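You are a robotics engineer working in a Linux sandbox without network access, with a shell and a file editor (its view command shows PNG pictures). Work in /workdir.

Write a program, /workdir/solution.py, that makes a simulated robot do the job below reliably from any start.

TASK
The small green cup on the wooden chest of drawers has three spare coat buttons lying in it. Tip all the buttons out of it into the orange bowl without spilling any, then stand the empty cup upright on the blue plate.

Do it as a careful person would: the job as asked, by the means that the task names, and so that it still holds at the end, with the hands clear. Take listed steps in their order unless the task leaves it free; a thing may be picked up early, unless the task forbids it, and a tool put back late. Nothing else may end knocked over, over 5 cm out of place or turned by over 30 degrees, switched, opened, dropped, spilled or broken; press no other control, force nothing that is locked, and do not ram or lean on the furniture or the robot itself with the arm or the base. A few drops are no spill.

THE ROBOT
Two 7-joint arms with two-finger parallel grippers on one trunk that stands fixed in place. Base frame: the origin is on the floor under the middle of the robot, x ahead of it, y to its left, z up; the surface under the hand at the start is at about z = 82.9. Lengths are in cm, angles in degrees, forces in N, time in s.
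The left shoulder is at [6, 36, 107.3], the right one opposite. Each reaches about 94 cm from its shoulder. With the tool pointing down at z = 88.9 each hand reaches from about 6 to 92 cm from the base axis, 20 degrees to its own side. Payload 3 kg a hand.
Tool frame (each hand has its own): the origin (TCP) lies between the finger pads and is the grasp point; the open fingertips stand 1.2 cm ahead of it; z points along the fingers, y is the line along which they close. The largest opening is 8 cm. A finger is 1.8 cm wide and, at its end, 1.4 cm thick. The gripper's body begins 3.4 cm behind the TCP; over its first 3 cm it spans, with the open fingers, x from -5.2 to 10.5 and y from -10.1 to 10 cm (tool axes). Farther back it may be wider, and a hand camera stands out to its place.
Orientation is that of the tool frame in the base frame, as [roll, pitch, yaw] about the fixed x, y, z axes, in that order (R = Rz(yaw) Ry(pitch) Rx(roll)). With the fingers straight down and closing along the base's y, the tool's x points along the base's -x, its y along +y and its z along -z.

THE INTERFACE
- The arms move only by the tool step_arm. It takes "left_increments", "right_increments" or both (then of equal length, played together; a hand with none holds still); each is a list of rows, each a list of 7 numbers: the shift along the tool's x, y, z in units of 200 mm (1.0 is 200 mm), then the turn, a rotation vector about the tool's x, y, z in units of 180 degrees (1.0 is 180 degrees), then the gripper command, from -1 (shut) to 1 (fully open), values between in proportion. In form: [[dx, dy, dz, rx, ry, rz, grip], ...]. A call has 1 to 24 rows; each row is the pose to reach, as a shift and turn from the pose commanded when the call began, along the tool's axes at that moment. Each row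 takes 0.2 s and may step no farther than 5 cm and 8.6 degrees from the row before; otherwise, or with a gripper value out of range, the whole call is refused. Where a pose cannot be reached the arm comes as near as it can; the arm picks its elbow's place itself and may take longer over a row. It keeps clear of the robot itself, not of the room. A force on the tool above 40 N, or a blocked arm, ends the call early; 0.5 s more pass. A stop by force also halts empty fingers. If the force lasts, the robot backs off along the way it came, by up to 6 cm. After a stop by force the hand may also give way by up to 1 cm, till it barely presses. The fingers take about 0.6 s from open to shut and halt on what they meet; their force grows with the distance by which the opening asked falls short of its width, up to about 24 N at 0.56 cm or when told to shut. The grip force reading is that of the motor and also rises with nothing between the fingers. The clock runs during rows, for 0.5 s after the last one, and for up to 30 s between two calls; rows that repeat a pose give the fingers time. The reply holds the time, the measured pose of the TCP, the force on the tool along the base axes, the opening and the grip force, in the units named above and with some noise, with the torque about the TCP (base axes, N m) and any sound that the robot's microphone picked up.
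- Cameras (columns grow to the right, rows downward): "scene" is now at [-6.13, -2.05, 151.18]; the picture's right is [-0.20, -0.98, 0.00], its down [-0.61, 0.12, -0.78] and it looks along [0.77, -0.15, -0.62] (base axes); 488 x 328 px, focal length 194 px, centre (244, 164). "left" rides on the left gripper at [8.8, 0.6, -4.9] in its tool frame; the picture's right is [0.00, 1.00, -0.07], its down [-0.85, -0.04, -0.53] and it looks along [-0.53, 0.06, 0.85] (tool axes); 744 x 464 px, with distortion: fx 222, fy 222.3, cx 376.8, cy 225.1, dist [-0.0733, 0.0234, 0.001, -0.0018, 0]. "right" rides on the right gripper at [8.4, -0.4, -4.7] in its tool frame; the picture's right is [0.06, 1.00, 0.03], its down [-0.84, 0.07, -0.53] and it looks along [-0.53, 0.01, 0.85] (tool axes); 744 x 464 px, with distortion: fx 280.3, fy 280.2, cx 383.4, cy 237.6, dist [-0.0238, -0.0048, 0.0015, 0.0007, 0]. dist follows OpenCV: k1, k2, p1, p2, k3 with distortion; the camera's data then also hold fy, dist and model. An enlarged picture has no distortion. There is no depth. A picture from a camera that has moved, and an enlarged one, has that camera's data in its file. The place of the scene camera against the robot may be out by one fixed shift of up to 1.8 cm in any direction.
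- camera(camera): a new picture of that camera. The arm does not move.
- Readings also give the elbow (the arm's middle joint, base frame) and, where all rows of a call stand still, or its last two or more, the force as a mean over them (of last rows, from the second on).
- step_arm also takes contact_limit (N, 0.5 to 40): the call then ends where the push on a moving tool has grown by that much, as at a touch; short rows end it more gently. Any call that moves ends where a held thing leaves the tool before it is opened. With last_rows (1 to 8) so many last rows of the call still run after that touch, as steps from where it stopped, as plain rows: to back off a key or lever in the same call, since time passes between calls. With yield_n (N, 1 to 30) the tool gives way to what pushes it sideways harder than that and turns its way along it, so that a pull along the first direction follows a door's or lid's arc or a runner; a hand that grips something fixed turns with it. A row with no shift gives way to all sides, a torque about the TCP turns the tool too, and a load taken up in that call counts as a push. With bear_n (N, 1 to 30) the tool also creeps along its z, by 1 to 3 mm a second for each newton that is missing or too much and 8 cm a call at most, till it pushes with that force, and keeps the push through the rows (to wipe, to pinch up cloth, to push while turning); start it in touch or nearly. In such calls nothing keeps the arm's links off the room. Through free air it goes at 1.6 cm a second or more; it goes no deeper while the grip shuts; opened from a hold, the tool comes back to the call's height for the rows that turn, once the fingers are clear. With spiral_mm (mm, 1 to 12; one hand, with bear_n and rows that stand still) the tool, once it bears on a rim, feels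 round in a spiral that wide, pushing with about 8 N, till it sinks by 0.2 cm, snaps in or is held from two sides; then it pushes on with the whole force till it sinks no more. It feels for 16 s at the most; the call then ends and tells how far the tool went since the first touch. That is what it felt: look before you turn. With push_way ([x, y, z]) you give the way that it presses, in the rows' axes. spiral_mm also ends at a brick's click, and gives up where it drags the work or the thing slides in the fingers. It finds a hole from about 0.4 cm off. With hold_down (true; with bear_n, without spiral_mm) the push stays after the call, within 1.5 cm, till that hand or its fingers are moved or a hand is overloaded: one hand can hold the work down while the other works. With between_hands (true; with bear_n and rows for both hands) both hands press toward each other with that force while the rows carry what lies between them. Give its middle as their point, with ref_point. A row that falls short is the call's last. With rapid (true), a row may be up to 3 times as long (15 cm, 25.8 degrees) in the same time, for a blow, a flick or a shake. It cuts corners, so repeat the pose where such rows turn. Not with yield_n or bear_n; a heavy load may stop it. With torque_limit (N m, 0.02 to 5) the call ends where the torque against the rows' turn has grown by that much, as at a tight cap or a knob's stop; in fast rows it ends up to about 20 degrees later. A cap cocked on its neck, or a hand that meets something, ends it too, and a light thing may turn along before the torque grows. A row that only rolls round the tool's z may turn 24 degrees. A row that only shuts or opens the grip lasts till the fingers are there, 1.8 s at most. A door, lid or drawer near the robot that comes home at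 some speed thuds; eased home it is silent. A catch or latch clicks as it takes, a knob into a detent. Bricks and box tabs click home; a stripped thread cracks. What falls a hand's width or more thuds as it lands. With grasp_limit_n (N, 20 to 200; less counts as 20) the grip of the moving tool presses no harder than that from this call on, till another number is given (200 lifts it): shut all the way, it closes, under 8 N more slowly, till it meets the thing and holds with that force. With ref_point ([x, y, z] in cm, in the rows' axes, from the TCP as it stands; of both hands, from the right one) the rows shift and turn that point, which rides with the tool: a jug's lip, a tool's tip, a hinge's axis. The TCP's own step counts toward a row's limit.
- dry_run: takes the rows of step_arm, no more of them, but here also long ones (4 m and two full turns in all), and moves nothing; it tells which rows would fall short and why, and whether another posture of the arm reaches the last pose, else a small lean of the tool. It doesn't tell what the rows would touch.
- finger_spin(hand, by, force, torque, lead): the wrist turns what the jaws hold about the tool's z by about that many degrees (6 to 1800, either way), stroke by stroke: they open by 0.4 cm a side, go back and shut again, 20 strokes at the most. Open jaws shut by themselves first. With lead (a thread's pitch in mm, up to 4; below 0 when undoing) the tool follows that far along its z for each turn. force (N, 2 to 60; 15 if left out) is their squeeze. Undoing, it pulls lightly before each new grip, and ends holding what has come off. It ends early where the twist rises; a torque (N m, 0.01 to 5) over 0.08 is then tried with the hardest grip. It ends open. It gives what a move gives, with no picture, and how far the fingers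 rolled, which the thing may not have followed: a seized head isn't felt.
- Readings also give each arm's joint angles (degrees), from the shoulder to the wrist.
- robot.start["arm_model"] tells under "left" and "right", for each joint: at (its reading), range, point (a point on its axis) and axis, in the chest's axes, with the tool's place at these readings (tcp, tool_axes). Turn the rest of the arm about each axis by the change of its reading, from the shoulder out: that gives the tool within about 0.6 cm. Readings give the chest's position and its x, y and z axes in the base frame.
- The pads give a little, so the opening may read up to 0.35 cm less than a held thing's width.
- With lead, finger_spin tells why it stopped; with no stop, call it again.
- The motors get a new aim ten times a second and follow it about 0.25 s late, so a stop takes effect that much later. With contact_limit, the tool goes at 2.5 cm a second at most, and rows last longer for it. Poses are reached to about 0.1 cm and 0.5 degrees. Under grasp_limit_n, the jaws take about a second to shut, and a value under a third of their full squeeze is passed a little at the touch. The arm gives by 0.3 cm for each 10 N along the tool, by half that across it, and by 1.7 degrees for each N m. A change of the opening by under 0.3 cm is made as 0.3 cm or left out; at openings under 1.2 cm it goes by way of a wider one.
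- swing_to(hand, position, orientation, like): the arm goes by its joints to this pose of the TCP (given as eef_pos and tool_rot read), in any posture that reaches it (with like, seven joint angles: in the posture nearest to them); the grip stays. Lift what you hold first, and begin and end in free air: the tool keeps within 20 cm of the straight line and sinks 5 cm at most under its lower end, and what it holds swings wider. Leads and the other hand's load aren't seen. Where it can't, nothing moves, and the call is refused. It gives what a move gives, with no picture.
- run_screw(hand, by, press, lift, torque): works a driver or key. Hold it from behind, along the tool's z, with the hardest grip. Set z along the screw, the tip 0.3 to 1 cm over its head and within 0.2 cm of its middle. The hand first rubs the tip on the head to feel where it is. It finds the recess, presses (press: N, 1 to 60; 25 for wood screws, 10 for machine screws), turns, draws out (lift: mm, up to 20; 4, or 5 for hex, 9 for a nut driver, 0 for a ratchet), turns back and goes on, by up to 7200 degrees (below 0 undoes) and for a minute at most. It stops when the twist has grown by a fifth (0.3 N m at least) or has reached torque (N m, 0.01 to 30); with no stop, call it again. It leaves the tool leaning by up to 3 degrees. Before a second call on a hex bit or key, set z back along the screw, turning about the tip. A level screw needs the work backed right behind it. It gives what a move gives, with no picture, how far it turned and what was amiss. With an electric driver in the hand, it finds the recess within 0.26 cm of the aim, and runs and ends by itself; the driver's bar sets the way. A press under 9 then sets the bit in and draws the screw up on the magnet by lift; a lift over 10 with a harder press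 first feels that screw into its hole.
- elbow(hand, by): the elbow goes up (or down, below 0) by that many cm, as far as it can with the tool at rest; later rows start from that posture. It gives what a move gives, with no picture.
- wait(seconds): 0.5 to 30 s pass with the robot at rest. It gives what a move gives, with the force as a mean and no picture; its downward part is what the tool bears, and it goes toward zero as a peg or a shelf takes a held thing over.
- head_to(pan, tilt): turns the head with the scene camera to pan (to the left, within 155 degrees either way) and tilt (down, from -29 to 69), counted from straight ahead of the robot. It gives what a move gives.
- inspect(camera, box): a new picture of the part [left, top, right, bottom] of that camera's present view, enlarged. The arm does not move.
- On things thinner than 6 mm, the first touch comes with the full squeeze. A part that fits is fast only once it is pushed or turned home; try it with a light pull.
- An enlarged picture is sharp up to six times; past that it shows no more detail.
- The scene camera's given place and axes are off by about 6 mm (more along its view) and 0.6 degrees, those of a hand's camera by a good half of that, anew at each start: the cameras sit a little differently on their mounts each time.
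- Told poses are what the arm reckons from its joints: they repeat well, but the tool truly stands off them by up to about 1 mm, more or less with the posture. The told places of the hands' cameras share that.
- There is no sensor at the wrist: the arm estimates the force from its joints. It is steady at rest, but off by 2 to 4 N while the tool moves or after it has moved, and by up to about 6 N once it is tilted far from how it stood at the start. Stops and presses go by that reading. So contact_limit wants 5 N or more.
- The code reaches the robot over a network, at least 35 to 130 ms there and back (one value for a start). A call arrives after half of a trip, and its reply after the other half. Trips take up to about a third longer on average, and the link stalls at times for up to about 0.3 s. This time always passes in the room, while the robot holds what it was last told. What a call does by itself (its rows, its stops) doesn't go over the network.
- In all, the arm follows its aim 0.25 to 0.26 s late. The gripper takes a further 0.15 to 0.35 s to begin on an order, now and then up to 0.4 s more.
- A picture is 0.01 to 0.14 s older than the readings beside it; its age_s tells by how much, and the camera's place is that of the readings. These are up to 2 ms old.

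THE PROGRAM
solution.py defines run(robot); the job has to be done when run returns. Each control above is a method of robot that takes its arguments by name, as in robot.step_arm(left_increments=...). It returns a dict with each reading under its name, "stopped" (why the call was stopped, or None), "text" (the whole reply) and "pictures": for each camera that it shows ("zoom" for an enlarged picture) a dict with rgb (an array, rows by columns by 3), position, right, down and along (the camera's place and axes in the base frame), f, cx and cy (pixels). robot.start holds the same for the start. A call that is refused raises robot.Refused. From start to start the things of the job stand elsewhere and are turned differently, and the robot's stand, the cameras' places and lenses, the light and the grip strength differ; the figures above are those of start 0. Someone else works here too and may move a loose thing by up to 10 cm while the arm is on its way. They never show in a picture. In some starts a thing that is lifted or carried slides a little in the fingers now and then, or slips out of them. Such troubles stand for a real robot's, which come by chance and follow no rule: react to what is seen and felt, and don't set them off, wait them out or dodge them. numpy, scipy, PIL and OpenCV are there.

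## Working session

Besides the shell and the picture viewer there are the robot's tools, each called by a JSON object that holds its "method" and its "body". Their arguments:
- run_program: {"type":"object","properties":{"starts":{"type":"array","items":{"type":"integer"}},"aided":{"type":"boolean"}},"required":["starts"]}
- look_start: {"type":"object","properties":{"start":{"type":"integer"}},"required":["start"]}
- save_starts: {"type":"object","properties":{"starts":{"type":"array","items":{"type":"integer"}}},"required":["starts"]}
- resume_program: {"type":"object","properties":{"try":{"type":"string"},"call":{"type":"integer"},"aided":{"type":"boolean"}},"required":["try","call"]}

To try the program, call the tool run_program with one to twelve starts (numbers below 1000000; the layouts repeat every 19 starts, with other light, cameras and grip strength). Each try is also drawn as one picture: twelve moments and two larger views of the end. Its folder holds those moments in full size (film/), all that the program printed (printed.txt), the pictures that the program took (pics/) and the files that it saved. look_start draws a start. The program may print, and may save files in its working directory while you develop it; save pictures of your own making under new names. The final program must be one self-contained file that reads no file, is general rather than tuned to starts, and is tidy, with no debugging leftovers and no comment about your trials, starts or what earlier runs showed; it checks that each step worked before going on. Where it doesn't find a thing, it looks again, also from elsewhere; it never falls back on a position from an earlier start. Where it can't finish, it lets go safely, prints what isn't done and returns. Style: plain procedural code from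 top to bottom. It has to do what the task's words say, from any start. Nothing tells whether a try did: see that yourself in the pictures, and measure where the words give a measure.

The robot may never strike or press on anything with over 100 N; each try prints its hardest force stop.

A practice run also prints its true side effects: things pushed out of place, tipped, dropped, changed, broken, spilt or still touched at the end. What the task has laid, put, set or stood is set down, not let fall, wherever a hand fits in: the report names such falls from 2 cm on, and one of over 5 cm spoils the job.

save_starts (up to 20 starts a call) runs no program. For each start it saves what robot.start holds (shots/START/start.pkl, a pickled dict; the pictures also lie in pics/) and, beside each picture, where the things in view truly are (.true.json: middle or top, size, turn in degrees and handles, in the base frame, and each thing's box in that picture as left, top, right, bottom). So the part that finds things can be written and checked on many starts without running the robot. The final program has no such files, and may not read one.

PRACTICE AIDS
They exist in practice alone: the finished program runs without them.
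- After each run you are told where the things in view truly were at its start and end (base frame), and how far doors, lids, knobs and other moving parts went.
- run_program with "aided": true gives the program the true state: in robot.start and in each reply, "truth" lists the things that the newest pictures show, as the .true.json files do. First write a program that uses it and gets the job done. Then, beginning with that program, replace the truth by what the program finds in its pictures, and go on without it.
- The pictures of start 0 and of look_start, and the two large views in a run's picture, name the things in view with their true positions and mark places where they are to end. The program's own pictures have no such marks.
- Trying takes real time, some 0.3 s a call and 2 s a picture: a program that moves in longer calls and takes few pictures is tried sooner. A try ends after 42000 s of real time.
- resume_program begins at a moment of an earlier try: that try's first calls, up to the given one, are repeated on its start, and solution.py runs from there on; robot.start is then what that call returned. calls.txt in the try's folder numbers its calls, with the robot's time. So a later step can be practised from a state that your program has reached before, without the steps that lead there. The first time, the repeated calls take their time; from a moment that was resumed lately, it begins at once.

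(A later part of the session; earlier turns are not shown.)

```bash
cd /workdir && ls && cat build.sh && wc -l src/*.py && cat src/1_head.py src/4_run.py
```

```text
__pycache__
build.sh
dev
pics
runs
shots
solution.py
src
start0
#!/bin/bash
cd /workdir
if [ "$1" = final ]; then cat src/*.py | grep -vE '^\s*(DBG|NOTE|TRUTH)\(' > solution.py; else cat src/*.py dev/dbg.py > solution.py; fi
python -m py_compile solution.py && wc -l solution.py
  179 src/1_head.py
  331 src/2_see.py
  305 src/3_plan.py
  400 src/4_run.py
 1215 total
"""Tip the buttons out of the green cup into the orange bowl, then stand the cup on the blue plate.

The hand cameras find the things and map what else stands on the chest. The cup is held by its
body. Where one grasp cannot serve for all of the job, the cup is stood on a free spot and taken
again. Lengths are in cm and angles in degrees. A pose is a pair (place, rotation matrix), a path
is such a pair of arrays, and a hold is the pose of the tool in the cup's frame, which has its
origin in the foot, z toward the mouth and x toward the handle.
"""
import cv2
import numpy as np
from numpy.linalg import norm
from scipy import ndimage
from scipy.optimize import least_squares
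from scipy.spatial import ConvexHull
from scipy.spatial.transform import Rotation, Slerp

UP = np.array([0.0, 0.0, 1.0])
FLAT = np.array([1.0, 1.0, 0.0])
INWARD = {"left": -1, "right": 1}
OTHER = {"left": "right", "right": "left"}
OPEN, SHUT = 1.0, -1.0
YAWS = np.arange(0.0, 360.0, 15.0)

ROUGH_TOP = 83.0    # first guess at the height of the chest's top, which is then measured
ROUGH_SIZE = {"cup": (3.1, 6.5), "bowl": (6.6, 6.1), "plate": (9.5, 2.2)}    # radius, height
PLATE_FLOOR = 0.8   # height of the plate's well
BUTTON_RADIUS = 1.2
BUTTONS = 3
ROUNDS = 12         # how often the cup may be taken

LEANS = (0, 20, -20, -35, 43, -50)    # of the tool; above 0 its camera is on the lower side
POUR_LEAN = 43
TILTS = (142, 155)  # how far the cup is tipped at first, and if a button is still missing then
PAD = 0.3           # the middle of the finger pads lies this far ahead of the TCP
HOVER = 6.0         # the open fingers wait this far above a grasp
LIFT = 2.0          # the grasp is checked at this height
EXTRA_PICK = 3.0    # cost of taking the cup once more, in the units of strain()


# ---------------------------------------------------------------- geometry

def unit(v):
    return v / np.maximum(norm(v, axis=-1, keepdims=True), 1e-9)


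def dot(a, b):
    return np.sum(a * b, axis=-1)


def spin(axis, angle, v):
    """Turn v about an axis that is square to it."""
    t = np.radians(angle)[..., None]
    return np.cos(t) * v + np.sin(t) * np.cross(axis, v)


def heading(yaw):
    return spin(UP, yaw, np.array([1.0, 0.0, 0.0]))


def yaw_of(v):
    return np.degrees(np.arctan2(v[..., 1], v[..., 0]))


def angle_about(axis, a, b):
    return np.degrees(np.arctan2(dot(np.cross(a, b), axis), dot(a, b)))


def turned(yaw, pitch=0.0):
    angles = np.stack(np.broadcast_arrays(pitch, yaw), axis=-1)
    matrices = Rotation.from_euler("yz", angles.reshape(-1, 2), degrees=True).as_matrix()
    return matrices.reshape(angles.shape[:-1] + (3, 3))


def leaning(yaw, lean):
    """The tool pointing down, then swung by lean toward the heading yaw."""
    return turned(yaw, 180.0 - lean)


def combinations(*values):
    return [a.ravel() for a in np.meshgrid(*values, indexing="ij")]


def compose(outer, inner):
    return outer[0] + (outer[1] @ inner[0][..., None])[..., 0], outer[1] @ inner[1]


def inverse(pose):
    return -pose[1].T @ pose[0], pose[1].T


def raised(pose, by):
    return pose[0] + by * UP, pose[1]


def part(path, index):
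    return path[0][index], path[1][index]


def line(a, b, count=12, long_way=False):
    """The straight path from pose a to pose b, turning about one fixed axis."""
    t = np.linspace(0, 1, count)[:, None]
    turn = Rotation.from_matrix(b[1] @ a[1].T).as_rotvec()
    if long_way:
        turn = turn - 2 * np.pi * unit(turn)
    return a[0] + t * (b[0] - a[0]), Rotation.from_rotvec(t * turn).as_matrix() @ a[1]


def circle(radius, count=60):
    return radius * heading(np.linspace(0, 360, count, endpoint=False))


# ---------------------------------------------------------------- the arms

def tool_pose(readings, hand):
    rotation = Rotation.from_euler("xyz", readings[hand + "_tool_rot"], degrees=True)
    return np.array(readings[hand + "_eef_pos"]), rotation.as_matrix()


def read_arm(start, hand):
    """Link lengths, joint ranges, the camera's mount and balls (x, y, z, radius) round the hand."""
    model, camera = start["arm_model"][hand], start["pictures"][hand]
    points, axes = np.array(model["point"]), np.array(model["axis"])
    upper, crank, fore = norm(points[[1, 2, 4]] - points[3], axis=1)
    lens = compose(inverse(tool_pose(start, hand)), (camera["position"], camera_axes(camera)))
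    balls = [(x, y, -4.6, 1.2) for x in (-0.9, 0.9) for y in np.linspace(-9, 9, 13)]
    balls += [(0, y, z, r) for y in np.linspace(-7.4, 7.4, 7) for z, r in ((-7, 2.7), (-9.5, 3.1))]
    balls += [(-4.6, y, z, 0.8) for y in (-1.7, 0, 1.7) for z in (-5, -6.6, -8.2)]
    balls += [(0, s * y, z, 1.1) for s in (-1, 1) for y, z in ((4.7, 0.3), (5.3, -1.3), (6, -2.8))]
    balls += [(0, -6.5, -12.5, 3), (0, 6.5, -12.5, 3), (5, 0, -8.7, 1.3)]
    balls += [(0, 0, z, 4.8) for z in (-13.5, -19, -24.3)]
    balls += [(*(lens[0] - 1.9 * lens[1][:, 2]), 2.2)]
    return {"inward": INWARD[hand], "shoulder": points[0] + start["chest position"],
            "upper": upper, "upper_skew": np.degrees(np.arcsin(crank / upper)),
            "fore": fore, "fore_skew": np.degrees(np.arcsin(crank / fore)),
            "offset": norm(np.cross(points[6] - points[5], axes[6])),
            "length": abs(dot(model["tcp"] - points[5], axes[6])),
            "range": np.array(model["range"]), "lens": lens, "balls": np.array(balls)}


def posture(arm, pose):
    """Joint angles and wrist geometry that give these tool poses with the elbow up."""
    z, a, b = pose[1][..., 2], arm["upper"], arm["fore"]
    behind = pose[0] - arm["length"] * z - arm["shoulder"]
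    wrist = aim = behind - 0.5 * arm["offset"] * unit(behind)
    for _ in range(12):
        wrist = wrist + 0.6 * (aim - wrist)
        span, out = norm(wrist, axis=-1), unit(wrist * FLAT)
        d, rise = np.clip(span, 15, a + b - 0.3), np.arcsin(wrist[..., 2] / span)
        pitch = rise - np.arccos((b * b + d * d - a * a) / (2 * b * d)) - np.radians(arm["fore_skew"])
        fore = np.cos(pitch)[..., None] * out + np.sin(pitch)[..., None] * UP
        onward = behind - wrist + b * fore
        aside = unit(onward - dot(onward, z)[..., None] * z)
        aim = behind - arm["offset"] * aside
    hinge, side = np.cross(aside, z), arm["inward"]
    lift = np.degrees(rise + np.arccos((a * a + d * d - b * b) / (2 * a * d))) + arm["upper_skew"]
    lowest = arm["range"][6].mean() - 180
    roll = (side * angle_about(z, hinge, pose[1][..., 1]) - lowest) % 360 + lowest
    joints = np.stack([side * yaw_of(out), 90 - lift, 0 * lift, lift - np.degrees(pitch),
                       side * angle_about(fore, np.cross(UP, out), hinge),
                       angle_about(hinge, fore, z), roll], axis=-1)
    slack = np.where(norm(aim - wrist, axis=-1) < 0.3, a + b - span, 0.0)
    return {"joints": joints, "slack": slack, "wrist": wrist + arm["shoulder"],
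            "fore": fore, "bulge": side * hinge}


def pose_at(arm, joints):
    """The inverse of posture()."""
    q, side = joints.T, arm["inward"]
    across = heading(side * q[0] + 90)
    fore = spin(across, q[1] + q[3], UP)
    wrist = (arm["shoulder"] + arm["upper"] * spin(across, q[1] + arm["upper_skew"], UP)
             + arm["fore"] * spin(across, q[1] + q[3] - arm["fore_skew"], UP))
    hinge = spin(fore, side * q[4], across)
    z = spin(hinge, q[5], fore)
    y = spin(z, side * q[6], hinge)
    place = wrist + arm["offset"] * np.cross(z, hinge) + arm["length"] * z
    return place, np.stack([np.cross(y, z), y, z], axis=-1)


# ---------------------------------------------------------------- moving

def now(job, hand):
    return tool_pose(job["readings"], hand)


def hold_of(job, hand):
    return job["hold"] if job["holder"] == hand else None


def take_readings(job, reply):
    """Keep a move's reply, make sure that a held cup is still there, and tell why the move was stopped."""
    job["readings"], hand = reply, job["holder"]
    NOTE(job)
    if hand and abs(reply[hand + "_width"] - 2 * job["scale"] * ROUGH_SIZE["cup"][0]) > 0.8:
        job["holder"] = None
        raise RuntimeError("the cup is not between the fingers")
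    return reply["stopped"]


def step_along(job, hand, path, **options):
    """Move the tool through a path, one row for each pose; returns why it was stopped, or None."""
    shifts, turns = compose(inverse(now(job, hand)), path)
    grip = np.full(len(shifts), SHUT if job["holder"] == hand else OPEN)
    rows = np.c_[shifts / 20, Rotation.from_matrix(turns).as_rotvec() / np.pi, grip]
    return take_readings(job, job["robot"].step_arm(**{hand + "_increments": rows.tolist()}, **options))


def glide(job, hand, goal, step, **options):
    """A short straight move in rows of that many cm."""
    count = int(np.clip(norm(goal[0] - now(job, hand)[0]) / step, 3, 23)) + 2
    return step_along(job, hand, part(line(now(job, hand), goal, count), np.s_[1:]), **options)


def set_fingers(job, hand, holder):
    job["holder"] = holder
    glide(job, hand, now(job, hand), 1.0)


def creep(job, hand, joints):
    """Feel along the way of a swing that the robot's own planner won't make."""
    start = posture(job[hand], now(job, hand))["joints"]
    steps = np.linspace(start, joints, int(abs(joints - start).sum() / 2.8) + 2)[1:]
    for first in range(0, len(steps), 24):
        stopped = step_along(job, hand, pose_at(job[hand], steps[first:first + 24]), contact_limit=15)
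        if stopped:
            return stopped
    return None


def swing(job, hand, joints):
    """Go to a posture by the joints; returns what kept the arm from it, or None."""
    place, rotation = pose_at(job[hand], joints)
    angles = Rotation.from_matrix(rotation).as_euler("xyz", degrees=True)
    try:
        stopped = take_readings(job, job["robot"].swing_to(hand=hand, position=place.tolist(),
                                                           orientation=angles.tolist(), like=joints.tolist()))
    except job["robot"].Refused:
        DBG("REFUSED")
        stopped = creep(job, hand, joints)
    return stopped or ("the arm fell short of its aim" if norm(now(job, hand)[0] - place) > 1.5 else None)


def one_swing_will_do(arm, joints):
    """Whether turning all joints evenly from the first posture to the last keeps the hand on the path."""
    chord = joints[-1] - joints[0]
    shares = np.clip((joints - joints[0]) @ chord / max(chord @ chord, 1e-9), 0, 1)
    path, swung = pose_at(arm, joints), pose_at(arm, joints[0] + shares[:, None] * chord)
    errors = norm(swung[0] - path[0], axis=1) + 7 * norm(swung[1] - path[1], axis=(1, 2))
    return errors.max() < 1.0 and abs(chord).max() < 100


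def follow(job, hand, paths):
    """Follow the paths in as few swings as will do; if the arm is stopped, it goes back the way it came."""
    joints = np.concatenate([posture(job[hand], path)["joints"] for path in paths])
    while len(joints) > 1:
        count = next(n for n in range(len(joints), 1, -1) if n == 2 or one_swing_will_do(job[hand], joints[:n]))
        hindrance = swing(job, hand, joints[count - 1])
        if hindrance:
            job["knocks"] += 1
            swing(job, hand, joints[0])
            raise RuntimeError(hindrance)
        joints = joints[count - 1:]


def go_to(job, hand, goal):
    cost, paths = find_route(job, hand, now(job, hand), goal, hold_of(job, hand))
    if cost >= 100:
        raise RuntimeError("there is no clear way for the arm")
    follow(job, hand, paths)


def park(job, hand):
    if norm(now(job, hand)[0] - rest_pose(job, hand)[0]) > 4:
        go_to(job, hand, rest_pose(job, hand))


def look_from_above(job, hand, name, height):
    park(job, OTHER[hand])
    hold = hold_of(job, hand)
    paths = choose(job, hand, now(job, hand), *viewpoints(job, hand, job[name], height, hold), hold)[2]
    if paths is not None:
        follow(job, hand, paths)
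    return take(job, hand)


# ---------------------------------------------------------------- looking the job over

def stands_on_plate(job):
    return norm((job["cup"] - job["plate"])[:2]) < 3.0


def find_things(job):
    """Rough places of cup, bowl and plate; while one is missing, the head and hands look from elsewhere."""
    for pan in (None, 0, -35, 35):
        if pan is not None:
            take_readings(job, job["robot"].head_to(pan=pan, tilt=40))
            for hand, side in INWARD.items():
                place = spin(UP, pan / 3, np.array([42.0, -24.0 * side, 0.0])) + (job["top"] + 44) * UP
                follow(job, hand, [line(now(job, hand), (place, leaning(pan, 0.0)), 2)])
        pictures = [take(job, camera) for camera in ("left", "right", "scene")]
        found = {name: locate(pictures, name, np.array([70.0, 0.0, job["top"]]), 90) for name in ROUGH_SIZE}
        missing = [name for name, place in found.items() if place is None]
        if not missing:
            job.update(found)
            job["cup"][2] += PLATE_FLOOR * stands_on_plate(job)
            return pictures
        DBG("MISSING", missing)
    raise RuntimeError("not found: " + ", ".join(missing))


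def cup_views(job, pictures, tolerance, least_share):
    """The pictures that show an upright cup near its known place, each with the cup's outline."""
    sightings = [(picture, *find_cup(picture, job["cup"], 13)) for picture in pictures]
    DBG("  cup sightings", [(round(m, 2), round(norm(f - job["cup"]), 2)) for _, m, f, _ in sightings])
    return [(picture, slopes) for picture, share, foot, slopes in sightings
            if share > least_share and norm(foot - job["cup"]) < tolerance]


def measure_cup(job, views):
    """Refine the cup's place and handle with more views, and with them the height of the top."""
    if not views:
        raise RuntimeError("no upright cup shows where it was seen before")
    job["cup views"] += views
    foot, job["scale"] = fit_cup(job["cup views"], job["cup"])
    job["top"] += foot[2] - job["cup"][2]
    job["bowl"][2] = job["plate"][2] = job["top"]
    job["cup"], job["handle"] = foot, find_handle([picture for picture, _ in job["cup views"]], foot)


def count_arrivals(job, picture):
    """Count the buttons in a picture of the bowl from above."""
    share, place = find_dish(picture, "bowl", job["bowl"], 12)
    DBG("  bowl for count", share, place - job["bowl"])
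    bowl = place if share > 0.7 else job["bowl"]
    job["buttons"] = max(job["buttons"], count_buttons(enlarge(job, picture, bowl + UP, 6), bowl))
    DBG("  buttons", job["buttons"])


def survey(job):
    """Find the three things, look at each from above and map the top."""
    job["views"], job["cup views"] = [], []
    *pictures, scene = find_things(job)
    measure_cup(job, cup_views(job, pictures, 4.0, 0.4))
    map_room(job, pictures)
    for name in ("plate", "bowl", "cup"):
        picture = look_from_above(job, "left" if job[name][1] > 0 else "right", name, 42 - 5 * job["misses"])
        if name == "cup":
            measure_cup(job, cup_views(job, [enlarge(job, picture, job["cup"] + 3 * UP, 10)], 2.5, 0.75))
        else:
            share, place = find_dish(picture, name, job[name], 14)
            DBG("  dish", name, share, norm(place - job[name]))
            if share < 0.5 or norm(place - job[name]) > 4.0:
                raise RuntimeError(f"the {name} is no longer where it was")
            job[name] = place
            job["cup views"] += cup_views(job, [picture], 3.0, 0.5)
        if name == "bowl" and job["poured"]:
            count_arrivals(job, picture)
        map_room(job, [picture])
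    job["scene error"] = np.median([sight(scene, name, job[name], 6)[1] - job[name] for name in ROUGH_SIZE], axis=0)
    TRUTH(job, "survey")


def seems_moved(job, hand, name):
    """Look past the working arm: does wood show where the dish should be, or the dish elsewhere?"""
    radius, height = ROUGH_SIZE[name]
    for camera, foot in ((OTHER[hand], job[name]), ("scene", job[name] + job["scene error"])):
        picture = take(job, camera)
        bare = shows(picture, picture["red"] > 0.2, foot + circle(radius - 2) + height * UP).mean()
        share, place = find_dish(picture, name, foot, 14)
        DBG("  recheck", name, camera, bare, share, norm(place - foot))
        if bare > 0.13 or (share > 0.6 and norm(place - foot) > 2.1):
            return True
    return False


def find_again(job, hand, name):
    """Find a dish anew while the cup is in the hand; True if it has indeed been moved."""
    pictures = [look_from_above(job, hand, name, 34), take(job, OTHER[hand]), take(job, "scene")]
    before, place = job[name], locate(pictures, name, job[name], 15)
    if place is None:
        raise RuntimeError(f"the {name} is not in view")
    job[name] = place
    DBG("FOUND AGAIN", name, place - before)
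    return norm(place - before) > 1.5


def update_hold(job, hand):
    """Look at the cup in the fingers and correct the hold; False if the cup no longer sits as it was taken."""
    cup = compose(now(job, hand), inverse(job["first hold"]))
    share, shift = held_cup_shift(take(job, hand), cup, job["held rings"], np.array([0.25, 0.25, 1.0]))
    job["hold"] = raised(job["first hold"], max(-shift[2], 0))
    DBG("  slide", shift)
    TRUTH(job, "held")
    return shift[2] > -0.7 and share > 0.55 * job["held share"]


def check_hold(job, hand):
    if not update_hold(job, hand):
        raise RuntimeError("the cup has slid in the fingers")


# ---------------------------------------------------------------- handling the cup

def pick_up(job, hand, hold):
    park(job, OTHER[hand])
    go_to(job, hand, raised(compose((job["cup"], turned(job["handle"])), hold), HOVER))
    measure_cup(job, cup_views(job, [take(job, hand)], 2.0, 0.4))
    map_room(job, [])
    TRUTH(job, "hover")
    cup = job["cup"], turned(job["handle"])
    grasp = compose(cup, hold)
    glide(job, hand, raised(grasp, 4.8), 1.0)
    glide(job, hand, grasp, 0.35, contact_limit=8)
    if norm(now(job, hand)[0] - grasp[0]) > 0.8:
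        raise RuntimeError("the hand touched something on its way down to the cup")
    job["hold"] = job["first hold"] = hold
    set_fingers(job, hand, holder=hand)
    rings = cup_rings(job["scale"])
    job["held share"], shift = held_cup_shift(take(job, hand), compose(now(job, hand), inverse(hold)), rings, 0.4)
    job["held rings"] = rings + shift
    glide(job, hand, raised(now(job, hand), LIFT), 0.5)
    check_hold(job, hand)


def bring_over_bowl(job, hand, final_tilt):
    """Carry the cup to where the tipping begins; returns the path of the tipping."""
    unsure = True
    for _ in range(4):
        _, path, route = choose_pour(job, hand, job["hold"], now(job, hand), final_tilt)
        if route is None:
            break
        DBG("  pour cost", _)
        follow(job, hand, route)
        check_hold(job, hand)
        if not (unsure and seems_moved(job, hand, "bowl")):
            return path
        unsure = find_again(job, hand, "bowl")
    return None


def pour(job, hand):
    """Tip the cup step by step and count what has arrived; if a button is missing, tip it farther."""
    for final_tilt in TILTS:
        path = bring_over_bowl(job, hand, final_tilt)
        if path is None:
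            break
        tilts = tilt_of(path, job["hold"])
        follow(job, hand, [part(path, tilts < 97)])
        for step in np.flatnonzero(tilts >= 97):
            follow(job, hand, [part(path, [step - 1, step])])
            DBG("  tilt", tilt_of(now(job, hand), job["hold"]), job["readings"]["text"].count("thud"))
        take_readings(job, job["robot"].wait(seconds=1.0))
        job["poured"] = True
        follow(job, hand, [part(part(path, tilts > 45), np.s_[::-1])])
        count_arrivals(job, look_from_above(job, hand, "bowl", 25))
        if job["buttons"] >= BUTTONS:
            break


def bring_to_stand(job, hand, stands, costs):
    _, route = choose_stand(job, hand, job["hold"], now(job, hand), stands, costs)
    if route is not None:
        DBG("  stand cost", _)
        follow(job, hand, route)
    return route is not None


def bring_over_plate(job, hand):
    unsure = True
    for _ in range(4):
        if not bring_to_stand(job, hand, *plate_stands(job)):
            break
        if not (unsure and seems_moved(job, hand, "plate")):
            return True
        unsure = find_again(job, hand, "plate")
    return False


def height_of_cup(job, hand):
    return compose(now(job, hand), inverse(job["hold"]))[0][2] - job["top"]


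def set_down(job, hand):
    """Lower the cup until it is felt to stand, then open the fingers."""
    if tilt_of(now(job, hand), job["hold"]) > 8:
        raise RuntimeError("the cup is not upright, so it cannot be let go here")
    update_hold(job, hand)
    landing = raised(now(job, hand), -height_of_cup(job, hand))
    if height_of_cup(job, hand) > 2.5:
        glide(job, hand, raised(landing, 2.2), 0.5, contact_limit=10)
    touched = glide(job, hand, raised(landing, -1.8), 0.2, contact_limit=6)
    DBG("  touch", bool(touched), height_of_cup(job, hand))
    if not touched:
        raise RuntimeError("the cup found no support")
    job["cup"], axes = compose(now(job, hand), inverse(job["hold"]))
    job["handle"] = yaw_of(axes[:, 0])
    set_fingers(job, hand, holder=None)


def handle_cup(job):
    """Take the cup once and do as much of the job as that grasp allows."""
    hand, hold, direct = plan_pick(job)
    job["tried"][hand].append(hold[1])
    pick_up(job, hand, hold)
    if direct and not job["poured"]:
        pour(job, hand)
    if not (direct and job["poured"] and bring_over_plate(job, hand)):
        if not bring_to_stand(job, hand, *handover_stands(job)):
            raise RuntimeError("there is no spot from which to go on with the cup")
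        job["handovers"] += 1
    set_down(job, hand)
    job["tried"][hand].pop()


# ---------------------------------------------------------------- the job

def attempt(step, job):
    try:
        step(job)
    except (RuntimeError, ValueError, job["robot"].Refused) as trouble:
        print("Trouble:", trouble)
        return False
    return True


def carry_back(job):
    """Bring the held cup over the place it was taken from, or else over a free spot."""
    hand = job["holder"]
    if norm(compose(now(job, hand), inverse(job["hold"]))[0] - job["cup"]) > LIFT + 1:
        if not bring_to_stand(job, hand, (job["cup"][None], turned(job["handle"])[None]), np.zeros(1)):
            bring_to_stand(job, hand, *free_stands(job))


def withdraw(job):
    """Put the cup down if it is still held, and draw both hands back."""
    if job["holder"]:
        attempt(carry_back, job)
    if job["holder"]:
        set_down(job, job["holder"])
    for hand in INWARD:
        if job["readings"][hand + "_width"] < 7:
            set_fingers(job, hand, holder=None)
        if job["room"]:
            depth = job["cup"][2] + ROUGH_SIZE["cup"][1] + 5 - now(job, hand)[0][2]
            if depth > 1:
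                glide(job, hand, raised(now(job, hand), depth), 1.2)
            park(job, hand)


def report(job, placed):
    if not job["poured"]:
        print("Not done: the buttons have not been tipped into the bowl.")
    elif job["buttons"] < BUTTONS:
        print(f"Not sure: the cup was tipped out, but only {job['buttons']} of {BUTTONS} buttons",
              "can be told apart in the bowl.")
    else:
        print(f"Done: all {BUTTONS} buttons lie in the bowl.")
    print("Done: the cup stands upright on the plate." if placed else "Not done: standing the cup on the plate.")
    if job["holder"]:
        print("Not done: letting go of the cup, which would fall here.")


def run(robot):
    """Look the things over, take the cup once, draw back; again, until a look shows that the job is done."""
    job = {"robot": robot, "readings": robot.start, "top": ROUGH_TOP, "room": None, "holder": None,
           "poured": False, "buttons": 0, "handovers": 0, "knocks": 0, "misses": 0,
           "tried": {hand: [] for hand in INWARD}}
    job.update({hand: read_arm(robot.start, hand) for hand in INWARD})
    job["white"] = {camera: white_of(picture) for camera, picture in robot.start["pictures"].items()}
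    for rounds_left in range(ROUNDS, -1, -1):
        surveyed = attempt(survey, job)
        job["misses"] = 0 if surveyed else job["misses"] + 1
        placed = surveyed and job["poured"] and stands_on_plate(job)
        if surveyed and rounds_left and not placed:
            attempt(handle_cup, job)
        withdrawn = attempt(withdraw, job) or (job["knocks"] < 2 and attempt(withdraw, job))
        if placed or not withdrawn or job["knocks"] >= 2 or job["misses"] >= 3:
            break
    report(job, placed)
```

```bash
cd /workdir && cat src/3_plan.py
```

```text
# ---------------------------------------------------------------- planning

def cup_balls(scale):
    """Balls round the cup in its own frame; the last seven are the handle."""
    body = [(*(point + z * UP), 0.8) for z in (0.7, 3.25, 5.8) for point in circle(2.4, 10)]
    handle = [(x, 0, 3.7 + z, 0.55) for x, z in zip((4.2, 5.3, 6.1, 6.45, 6.1, 5.3, 4.2),
                                                   (1.65, 1.55, 0.9, 0, -0.9, -1.55, -1.65))]
    return scale * np.array(body + handle)


def hold_for(job, hand, yaw, lean):
    """The pads on either side of the cup's axis, as deep as palm and camera allow; yaw counts from the handle."""
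    radius, height = job["scale"] * np.array(ROUGH_SIZE["cup"])
    slant, rotation, balls = np.radians(np.abs(lean)), leaning(yaw, lean), job[hand]["balls"]
    depth = np.minimum(3.0, (3.05 + PAD - radius * np.sin(slant)) / np.cos(slant))
    lowest = (rotation[..., 2, :] @ (balls[:, :3] - PAD * UP).T - balls[:, 3]).min(axis=-1)
    return np.maximum(height - depth, 1.0 - lowest)[..., None] * UP - PAD * rotation[..., 2], rotation


def handle_cost(job, hand, holds):
    """The cost of the hand's coming close to the cup's handle in these holds."""
    balls, handle = job[hand]["balls"], cup_balls(job["scale"])[-7:]
    middles = holds[0][:, None] + balls[:, :3] @ holds[1].transpose(0, 2, 1)
    gaps = norm(middles[:, :, None] - handle[:, :3], axis=-1) - balls[:, 3:] - handle[:, 3]
    return shortfall(gaps.min(axis=(1, 2)), 0.7, 1.5)


def distance_to_things(job, points, columns):
    """Distance to the mapped things, the wall, the dishes and more columns (foot, radius, from, to)."""
    room = job["room"]
    local = np.moveaxis((points - room["origin"]) @ room["axes"], -1, 0)
    distance = ndimage.map_coordinates(room["distance"], local, order=1, mode="nearest")
    distance = np.minimum(distance, 78.5 - local[0])
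    columns = columns + [(job["bowl"], 7.1, -9, 6.1), (job["plate"], 9.6, -9, 2.2)]
    if "lamp" in job:
        columns += [(job["lamp"], 7, 0, 40), (job["lamp"], 17, 38, 70)]
    for foot, radius, low, high in columns:
        aside = np.hypot(points[..., 0] - foot[0], points[..., 1] - foot[1]) - radius
        beyond = abs(local[2] - (low + high) / 2) - (high - low) / 2
        outside = np.hypot(np.maximum(aside, 0), np.maximum(beyond, 0))
        distance = np.minimum(distance, outside + np.minimum(np.maximum(aside, beyond), 0))
    return distance


def distance_to_edge(job, points):
    """How far points lie within the top's front and side edges."""
    local = np.moveaxis((points - job["room"]["origin"]) @ job["room"]["axes"], -1, 0)
    return ndimage.map_coordinates(job["room"]["inland"], local[:2], order=1, mode="nearest")


def shortfall(value, least, ample):
    """0 where a margin is ample, rising to 4 at the least that will do, and 100 or more below that."""
    lack = np.maximum(ample - value, 0) / (ample - least)
    return np.where(lack > 1, 100 * lack, 4 * lack ** 2)


def strain(job, hand, poses, hold=None, standing_cup=False):
    """How awkward tool poses are for the arm and how near to things; 100 or more where they won't do."""
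    arm = job[hand]
    stance = posture(arm, poses)
    joints = stance["joints"]
    play = np.minimum(joints - arm["range"][:, 0], arm["range"][:, 1] - joints).min(axis=-1)
    cost = shortfall(stance["slack"], 1.0, 2.5) + shortfall(play, 6, 22) + shortfall(joints[..., 5], 12, 28)
    able = cost < 100
    balls = arm["balls"]
    if hold is not None:
        cup = cup_balls(job["scale"])
        balls = np.r_[balls, np.c_[(cup[:, :3] - hold[0]) @ hold[1], cup[:, 3]]]
    back, aside, thick = np.array([(0, 0, 6.8), (0, 8, 6.8), (8, 8.5, 6), (16, 5, 6.5), (25, 0, 8)]).T
    wrist, fore, bulge = (stance[k][able][:, None] for k in ("wrist", "fore", "bulge"))
    middles = np.concatenate([poses[0][able][:, None] + balls[:, :3] @ poses[1][able].transpose(0, 2, 1),
                              wrist - back[:, None] * fore + aside[:, None] * bulge], axis=1)
    radii = np.r_[balls[:, 3], thick]
    columns = [(rest_pose(job, OTHER[hand])[0] - [8, 0, 0], 17, 32, 75)]
    if standing_cup:
        rim = job["cup"][2] - job["top"] + 6.5
        columns += [(job["cup"], 3.2, -9, rim), (job["cup"] + 5.3 * heading(job["handle"]), 1.7, -9, rim)]
    gaps = np.minimum(distance_to_things(job, middles, columns) - radii,
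                      2.5 * (middles[..., 2] - job["top"] - radii))
    cost[able] += shortfall(gaps.min(axis=1), 0.6, 2.5)
    if hold is not None:
        cost += 0.04 * np.maximum(13 - distance_to_edge(job, poses[0]), 0) ** 2
    return np.where(able, cost, 1000 + cost)


def access_cost(job, hand, grasps):
    """The strain at and just above a standing cup, and a little more if something hangs over the arm."""
    low, hover, high = (strain(job, hand, raised(grasps, by)) for by in (0, HOVER + 1, 18))
    return np.maximum(low, hover) + 1.5 * ((high > 100) & (high < 1000))


def rest_pose(job, hand):
    """Out of the other arm's way and off the wall, with the camera on the dishes."""
    place, room = np.array([46.0, -40.0 * INWARD[hand], job["top"] + 40]), job["room"]
    place -= max(dot(place - room["origin"], room["axes"][:, 0]) - 56, 0) * room["axes"][:, 0]
    return place, leaning(yaw_of((job["bowl"] + job["plate"]) / 2 - place), 15.0)


def joint_travel(job, hand, poses, origin):
    return abs(posture(job[hand], poses)["joints"] - posture(job[hand], origin)["joints"]).sum(axis=-1)


def ways_across(job, hand, a, b):
    """(cost, path) for a swing by the joints, and for straight and bent lines that turn either way."""
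    arm, hump = job[hand], np.sin(np.linspace(0, np.pi, 40))[:, None] * job["room"]["axes"][:, 0]
    yield 0.0, pose_at(arm, np.linspace(posture(arm, a)["joints"], posture(arm, b)["joints"], 40))
    for long_way, bend in zip(*combinations((0, 1), (0, -8, 8, -16))):
        places, rotations = line(a, b, 40, long_way)
        yield 1.5 * long_way + 0.04 * abs(bend), (places + bend * hump, rotations)


def find_route(job, hand, start, goal, hold=None):
    """(cost, paths) to a level, across and on to the goal. A held cup stays low and, where it can, upright."""
    best, (low, high) = (np.inf, None), sorted([start[0][2], goal[0][2]])
    levels = np.unique(np.maximum(job["top"] + np.array([0, 11, 14, 17, 21, 26, 33, 40]), low))
    for floor, ceiling in [(z, max(z, high)) for z in levels] + [(z, z) for z in levels[levels < high - 5]]:
        detour = 1.0 * (ceiling < high) + 0.01 * max(ceiling - high, 0)
        if hold is not None:
            detour += np.polyval([0.03, 0.2, 0], max(ceiling - high, 0))
        if detour >= best[0]:
            continue
        a, b = (raised(end, np.clip(end[0][2], floor, ceiling) - end[0][2]) for end in (start, goal))
        extras, crossings = zip(*ways_across(job, hand, a, b))
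        routes = [[line(start, a), crossing, line(b, goal)] for crossing in crossings]
        poses = tuple(np.array([np.concatenate([leg[k] for leg in route]) for route in routes]) for k in (0, 1))
        costs = strain(job, hand, poses, hold, standing_cup=hold is None)
        easing = (np.diff(costs, prepend=np.inf) <= 1e-6) & ((costs < 100) | (norm(poses[0] - start[0], axis=-1) < 5))
        costs[:, :-1][np.minimum.accumulate(easing[:, :-1], axis=1)] = 0    # a tight place may be left
        costs = costs.max(axis=1) + extras + detour
        if hold is not None:
            tilts = tilt_of(poses, hold)
            costs += shortfall(np.maximum(tilts[:, 0], tilts[:, -1]) - tilts.max(axis=1), -25, 0)
        if costs.min() < best[0]:
            best = (costs.min(), routes[costs.argmin()])
    return best


def choose(job, hand, start, goals, costs, hold=None):
    """Of the cheapest goals, the best one with its route: (cost, index, paths)."""
    best = (np.inf, None, None)
    costs = costs + 0.004 * joint_travel(job, hand, goals, start)
    for index in np.argsort(costs)[:8]:
        if costs[index] > min(best[0] - 0.7, 100):
            break
        cost, paths = find_route(job, hand, start, part(goals, index), hold)
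        if cost + costs[index] < min(best[0], 100):
            best = (cost + costs[index], index, paths)
    return best


def viewpoints(job, hand, target, height, hold):
    """Tool poses that look down on the target, and their costs. A held cup hides half of the picture."""
    arm, best_pitch = job[hand], -32 if hold is None else -6
    yaw, lean, back = combinations(YAWS, best_pitch + np.array([0, -10, 10]), np.arange(0, 31, 2.5))
    rotations = leaning(yaw, lean)
    offsets = height * UP + back[:, None] * unit((arm["shoulder"] - target) * FLAT)
    poses = target + offsets - rotations @ arm["lens"][0], rotations
    pitch = np.degrees(np.arctan2(dot(-offsets, rotations[..., 0]), dot(-offsets, rotations[..., 2])))
    return poses, 0.3 * back + 0.02 * (pitch - best_pitch) ** 2 + strain(job, hand, poses, hold)


def tilt_of(poses, hold):
    return np.degrees(np.arccos(np.clip(poses[1][..., 2, :] @ hold[1][2], -1, 1)))


def pour_options(job, hand, hold, final_tilt):
    """(costs, paths) that turn the cup from upright to final_tilt with its lip low over the bowl."""
    radius, height = job["scale"] * np.array(ROUGH_SIZE["cup"])
    mouth, axis = (height * UP - hold[0]) @ hold[1], hold[1][2]
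    homeward = unit((job[hand]["shoulder"] - job["bowl"]) * FLAT)

    def over_bowl(rotations, offset, early_offset):
        """The buttons fly on a little, so the lip stays 2 cm short of the bowl's middle."""
        up = rotations @ axis
        tilt = np.degrees(np.arccos(np.clip(up[..., 2:], -1, 1)))
        beyond = radius * unit(up[..., 2:] * up - UP) + 2 * unit(up * FLAT)
        aim = (rotations @ mouth + np.minimum(tilt / 80, 1) * beyond) * FLAT
        return job["bowl"] - aim + offset + np.clip((100 - tilt) / 60, 0, 1) * early_offset

    short, yaw, roll, rise = combinations(range(4), np.arange(0, 360, 7.5), (-12, 0, 12), (7, 7.7, 8.4, 9.3, 10.5))
    ends = leaning(yaw, POUR_LEAN - final_tilt) @ turned(roll)
    offsets = np.outer(short, homeward) + np.outer(ROUGH_SIZE["bowl"][1] + rise, UP)
    extra = short ** 2 + 1.5 * (rise - 7) + 0.03 * abs(roll)
    costs = extra + strain(job, hand, (over_bowl(ends, offsets, 0), ends), hold)
    best_of_yaw = costs.reshape(-1, 15).argmin(axis=1) + np.arange(0, len(costs), 15)
    likely = [row[np.argsort(costs[row])[:14]] for row in best_of_yaw.reshape(4, -1)]
    end, first_yaw, pull, lift = combinations(np.ravel(likely), YAWS, (0, 7), (0, 2))
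    early_offsets = np.outer(pull, homeward) + np.outer(lift, UP)
    firsts = leaning(first_yaw, POUR_LEAN)
    turns = Rotation.from_matrix(ends[end] @ firsts.transpose(0, 2, 1)).as_rotvec()
    extra = extra[end] + 0.05 * pull + 0.3 * lift + 0.5 * norm(turns, axis=1)
    chosen = np.arange(len(end))
    for shares, keep in (([0.45], 700), ([0, 0.3, 0.6, 0.8], 160), (np.linspace(0, 1, 25), 40)):
        steps = turns[chosen, None] * np.array(shares)[:, None]
        rotations = Rotation.from_rotvec(steps.reshape(-1, 3)).as_matrix().reshape(len(chosen), -1, 3, 3)
        rotations = rotations @ firsts[chosen, None]
        paths = over_bowl(rotations, offsets[end[chosen], None], early_offsets[chosen, None]), rotations
        costs = extra[chosen] + strain(job, hand, paths, hold).max(axis=1)
        order = np.argsort(costs)[:keep]
        chosen = chosen[order]
    return costs[order], part(paths, order)


def choose_pour(job, hand, hold, start, final_tilt):
    """(cost, path of the tipping, paths to where it begins)."""
    costs, paths = pour_options(job, hand, hold, final_tilt)
    cost, index, route = choose(job, hand, start, part(paths, np.s_[:, 0]), costs, hold)
    return cost, None if index is None else part(paths, index), route


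def plate_stands(job):
    """Poses of the cup in the plate's well, and their costs."""
    shifts = np.r_[[np.zeros(3)], circle(1.0, 6)]
    index, yaw = combinations(np.arange(len(shifts)), YAWS)
    return (job["plate"] + shifts[index] + PLATE_FLOOR * UP, turned(yaw)), 1.5 * norm(shifts[index], axis=1)


def free_stands(job, taker=None, leans=LEANS, next_pose=None):
    """Poses of the cup on free spots of the top, and what it costs the taker to go on from each."""
    spots = job["room"]["spots"]
    spots = spots[distance_to_things(job, spots, []) > 6]
    index, yaw = combinations(np.arange(len(spots)), YAWS)
    stands = spots[index], turned(yaw)
    crowding = shortfall(distance_to_things(job, stands[0] + 6 * heading(yaw) + 2 * UP, []), 2, 4)
    if taker is None:
        return stands, crowding
    options = []
    for lean in leans:
        grasps = compose(stands, hold_for(job, taker, 0.0, np.array(lean)))
        costs = strain(job, taker, grasps) + 0.006 * joint_travel(job, taker, grasps, next_pose)
        handle = handle_cost(job, taker, hold_for(job, taker, YAWS, np.full(len(YAWS), lean)))
        options += [np.roll(costs.reshape(len(spots), -1), -k, axis=1).ravel() + handle[k]
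                    for k in range(len(YAWS))]
    return stands, crowding + np.min(options, axis=0)


def choose_stand(job, hand, hold, start, stands, costs):
    """Where to set the held cup down: (cost, paths to just above that place)."""
    usable = np.argsort(costs)[:1500]
    stands, costs = part(stands, usable), costs[usable]
    goals = compose(stands, hold)
    costs = costs + access_cost(job, hand, goals) + 0.02 * norm(goals[0] - start[0], axis=1)
    cost, _, paths = choose(job, hand, start, raised(goals, 4), costs, hold)
    return cost, paths


def handover_stands(job):
    """Free spots, with the cost of doing the rest of the job from each with the better hand."""
    stands, costs = free_stands(job)
    options = [costs + 1000]
    for hand in INWARD:
        for lean in (0, 20, POUR_LEAN) if job["poured"] else (POUR_LEAN,):
            hold = hold_for(job, hand, 0.0, np.array(lean))
            cost, pose = plate_cost(job, hand, hold)
            if not job["poured"]:
                pours, paths = pour_options(job, hand, hold, TILTS[0])
                cost, pose = pours[0] + min(cost, 2 * EXTRA_PICK), part(paths, (0, 0))
            if cost < 100:
                options.append(cost + free_stands(job, hand, (lean,), pose)[1])
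    return stands, np.min(options, axis=0) + EXTRA_PICK * (1 + job["handovers"])


def plate_cost(job, hand, hold):
    """The least strain with which this hold stands the cup on the plate, and the tool's pose then."""
    stands, costs = plate_stands(job)
    poses = compose(stands, hold)
    costs = costs + access_cost(job, hand, poses)
    return costs.min(), part(poses, costs.argmin())


def plan_pick(job):
    """How to take the cup: (hand, hold, whether that grasp serves for the next step of the job)."""
    yaw, lean = combinations(np.arange(0, 360, 7.5), LEANS)
    handover = handover_stands(job)
    best = (100, None)
    for hand in INWARD:
        holds = hold_for(job, hand, yaw, lean)
        grasps = compose((job["cup"], turned(job["handle"])), holds)
        failures = sum(norm(holds[1] - rotation, axis=(1, 2)) < 0.6 for rotation in job["tried"][hand])
        costs = handle_cost(job, hand, holds) + 1.5 * access_cost(job, hand, grasps) + failures ** 3
        order = np.argsort(costs + 0.001 * joint_travel(job, hand, grasps, rest_pose(job, hand)))
        sectors = np.c_[lean, yaw // np.where(lean == POUR_LEAN, 45, 180)]
        for i in order[np.sort(np.unique(sectors[order], axis=0, return_index=True)[1])]:
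            hold, start, plans = part(holds, i), raised(part(grasps, i), LIFT), [best]
            if costs[i] > best[0] - 1.5:
                break
            if find_route(job, hand, rest_pose(job, hand), raised(part(grasps, i), HOVER))[0] >= 100:
                continue
            if job["poured"]:
                cost = choose_stand(job, hand, hold, start, *plate_stands(job))[0]
                plans.append((costs[i] + cost, (hand, hold, True)))
            elif lean[i] == POUR_LEAN:
                cost = choose_pour(job, hand, hold, start, TILTS[0])[0]
                cost += min(plate_cost(job, hand, hold)[0], 2 * EXTRA_PICK)
                plans.append((costs[i] + cost, (hand, hold, True)))
            if costs[i] + handover[1].min() < min(plan[0] for plan in plans) - 1.5:
                cost = choose_stand(job, hand, hold, start, *handover)[0]
                plans.append((costs[i] + cost, (hand, hold, False)))
            best = min(plans, key=lambda plan: plan[0])
    if best[1] is None:
        raise RuntimeError("no clear way to take the cup and go on with it")
    DBG("plan", best[1][0], "yaw", yaw_of(best[1][1][1][:, 1]) - 90, "lean", np.degrees(np.arcsin(-best[1][1][1][2, 0])), "direct", best[1][2], "cost", best[0])
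    return best[1]
```

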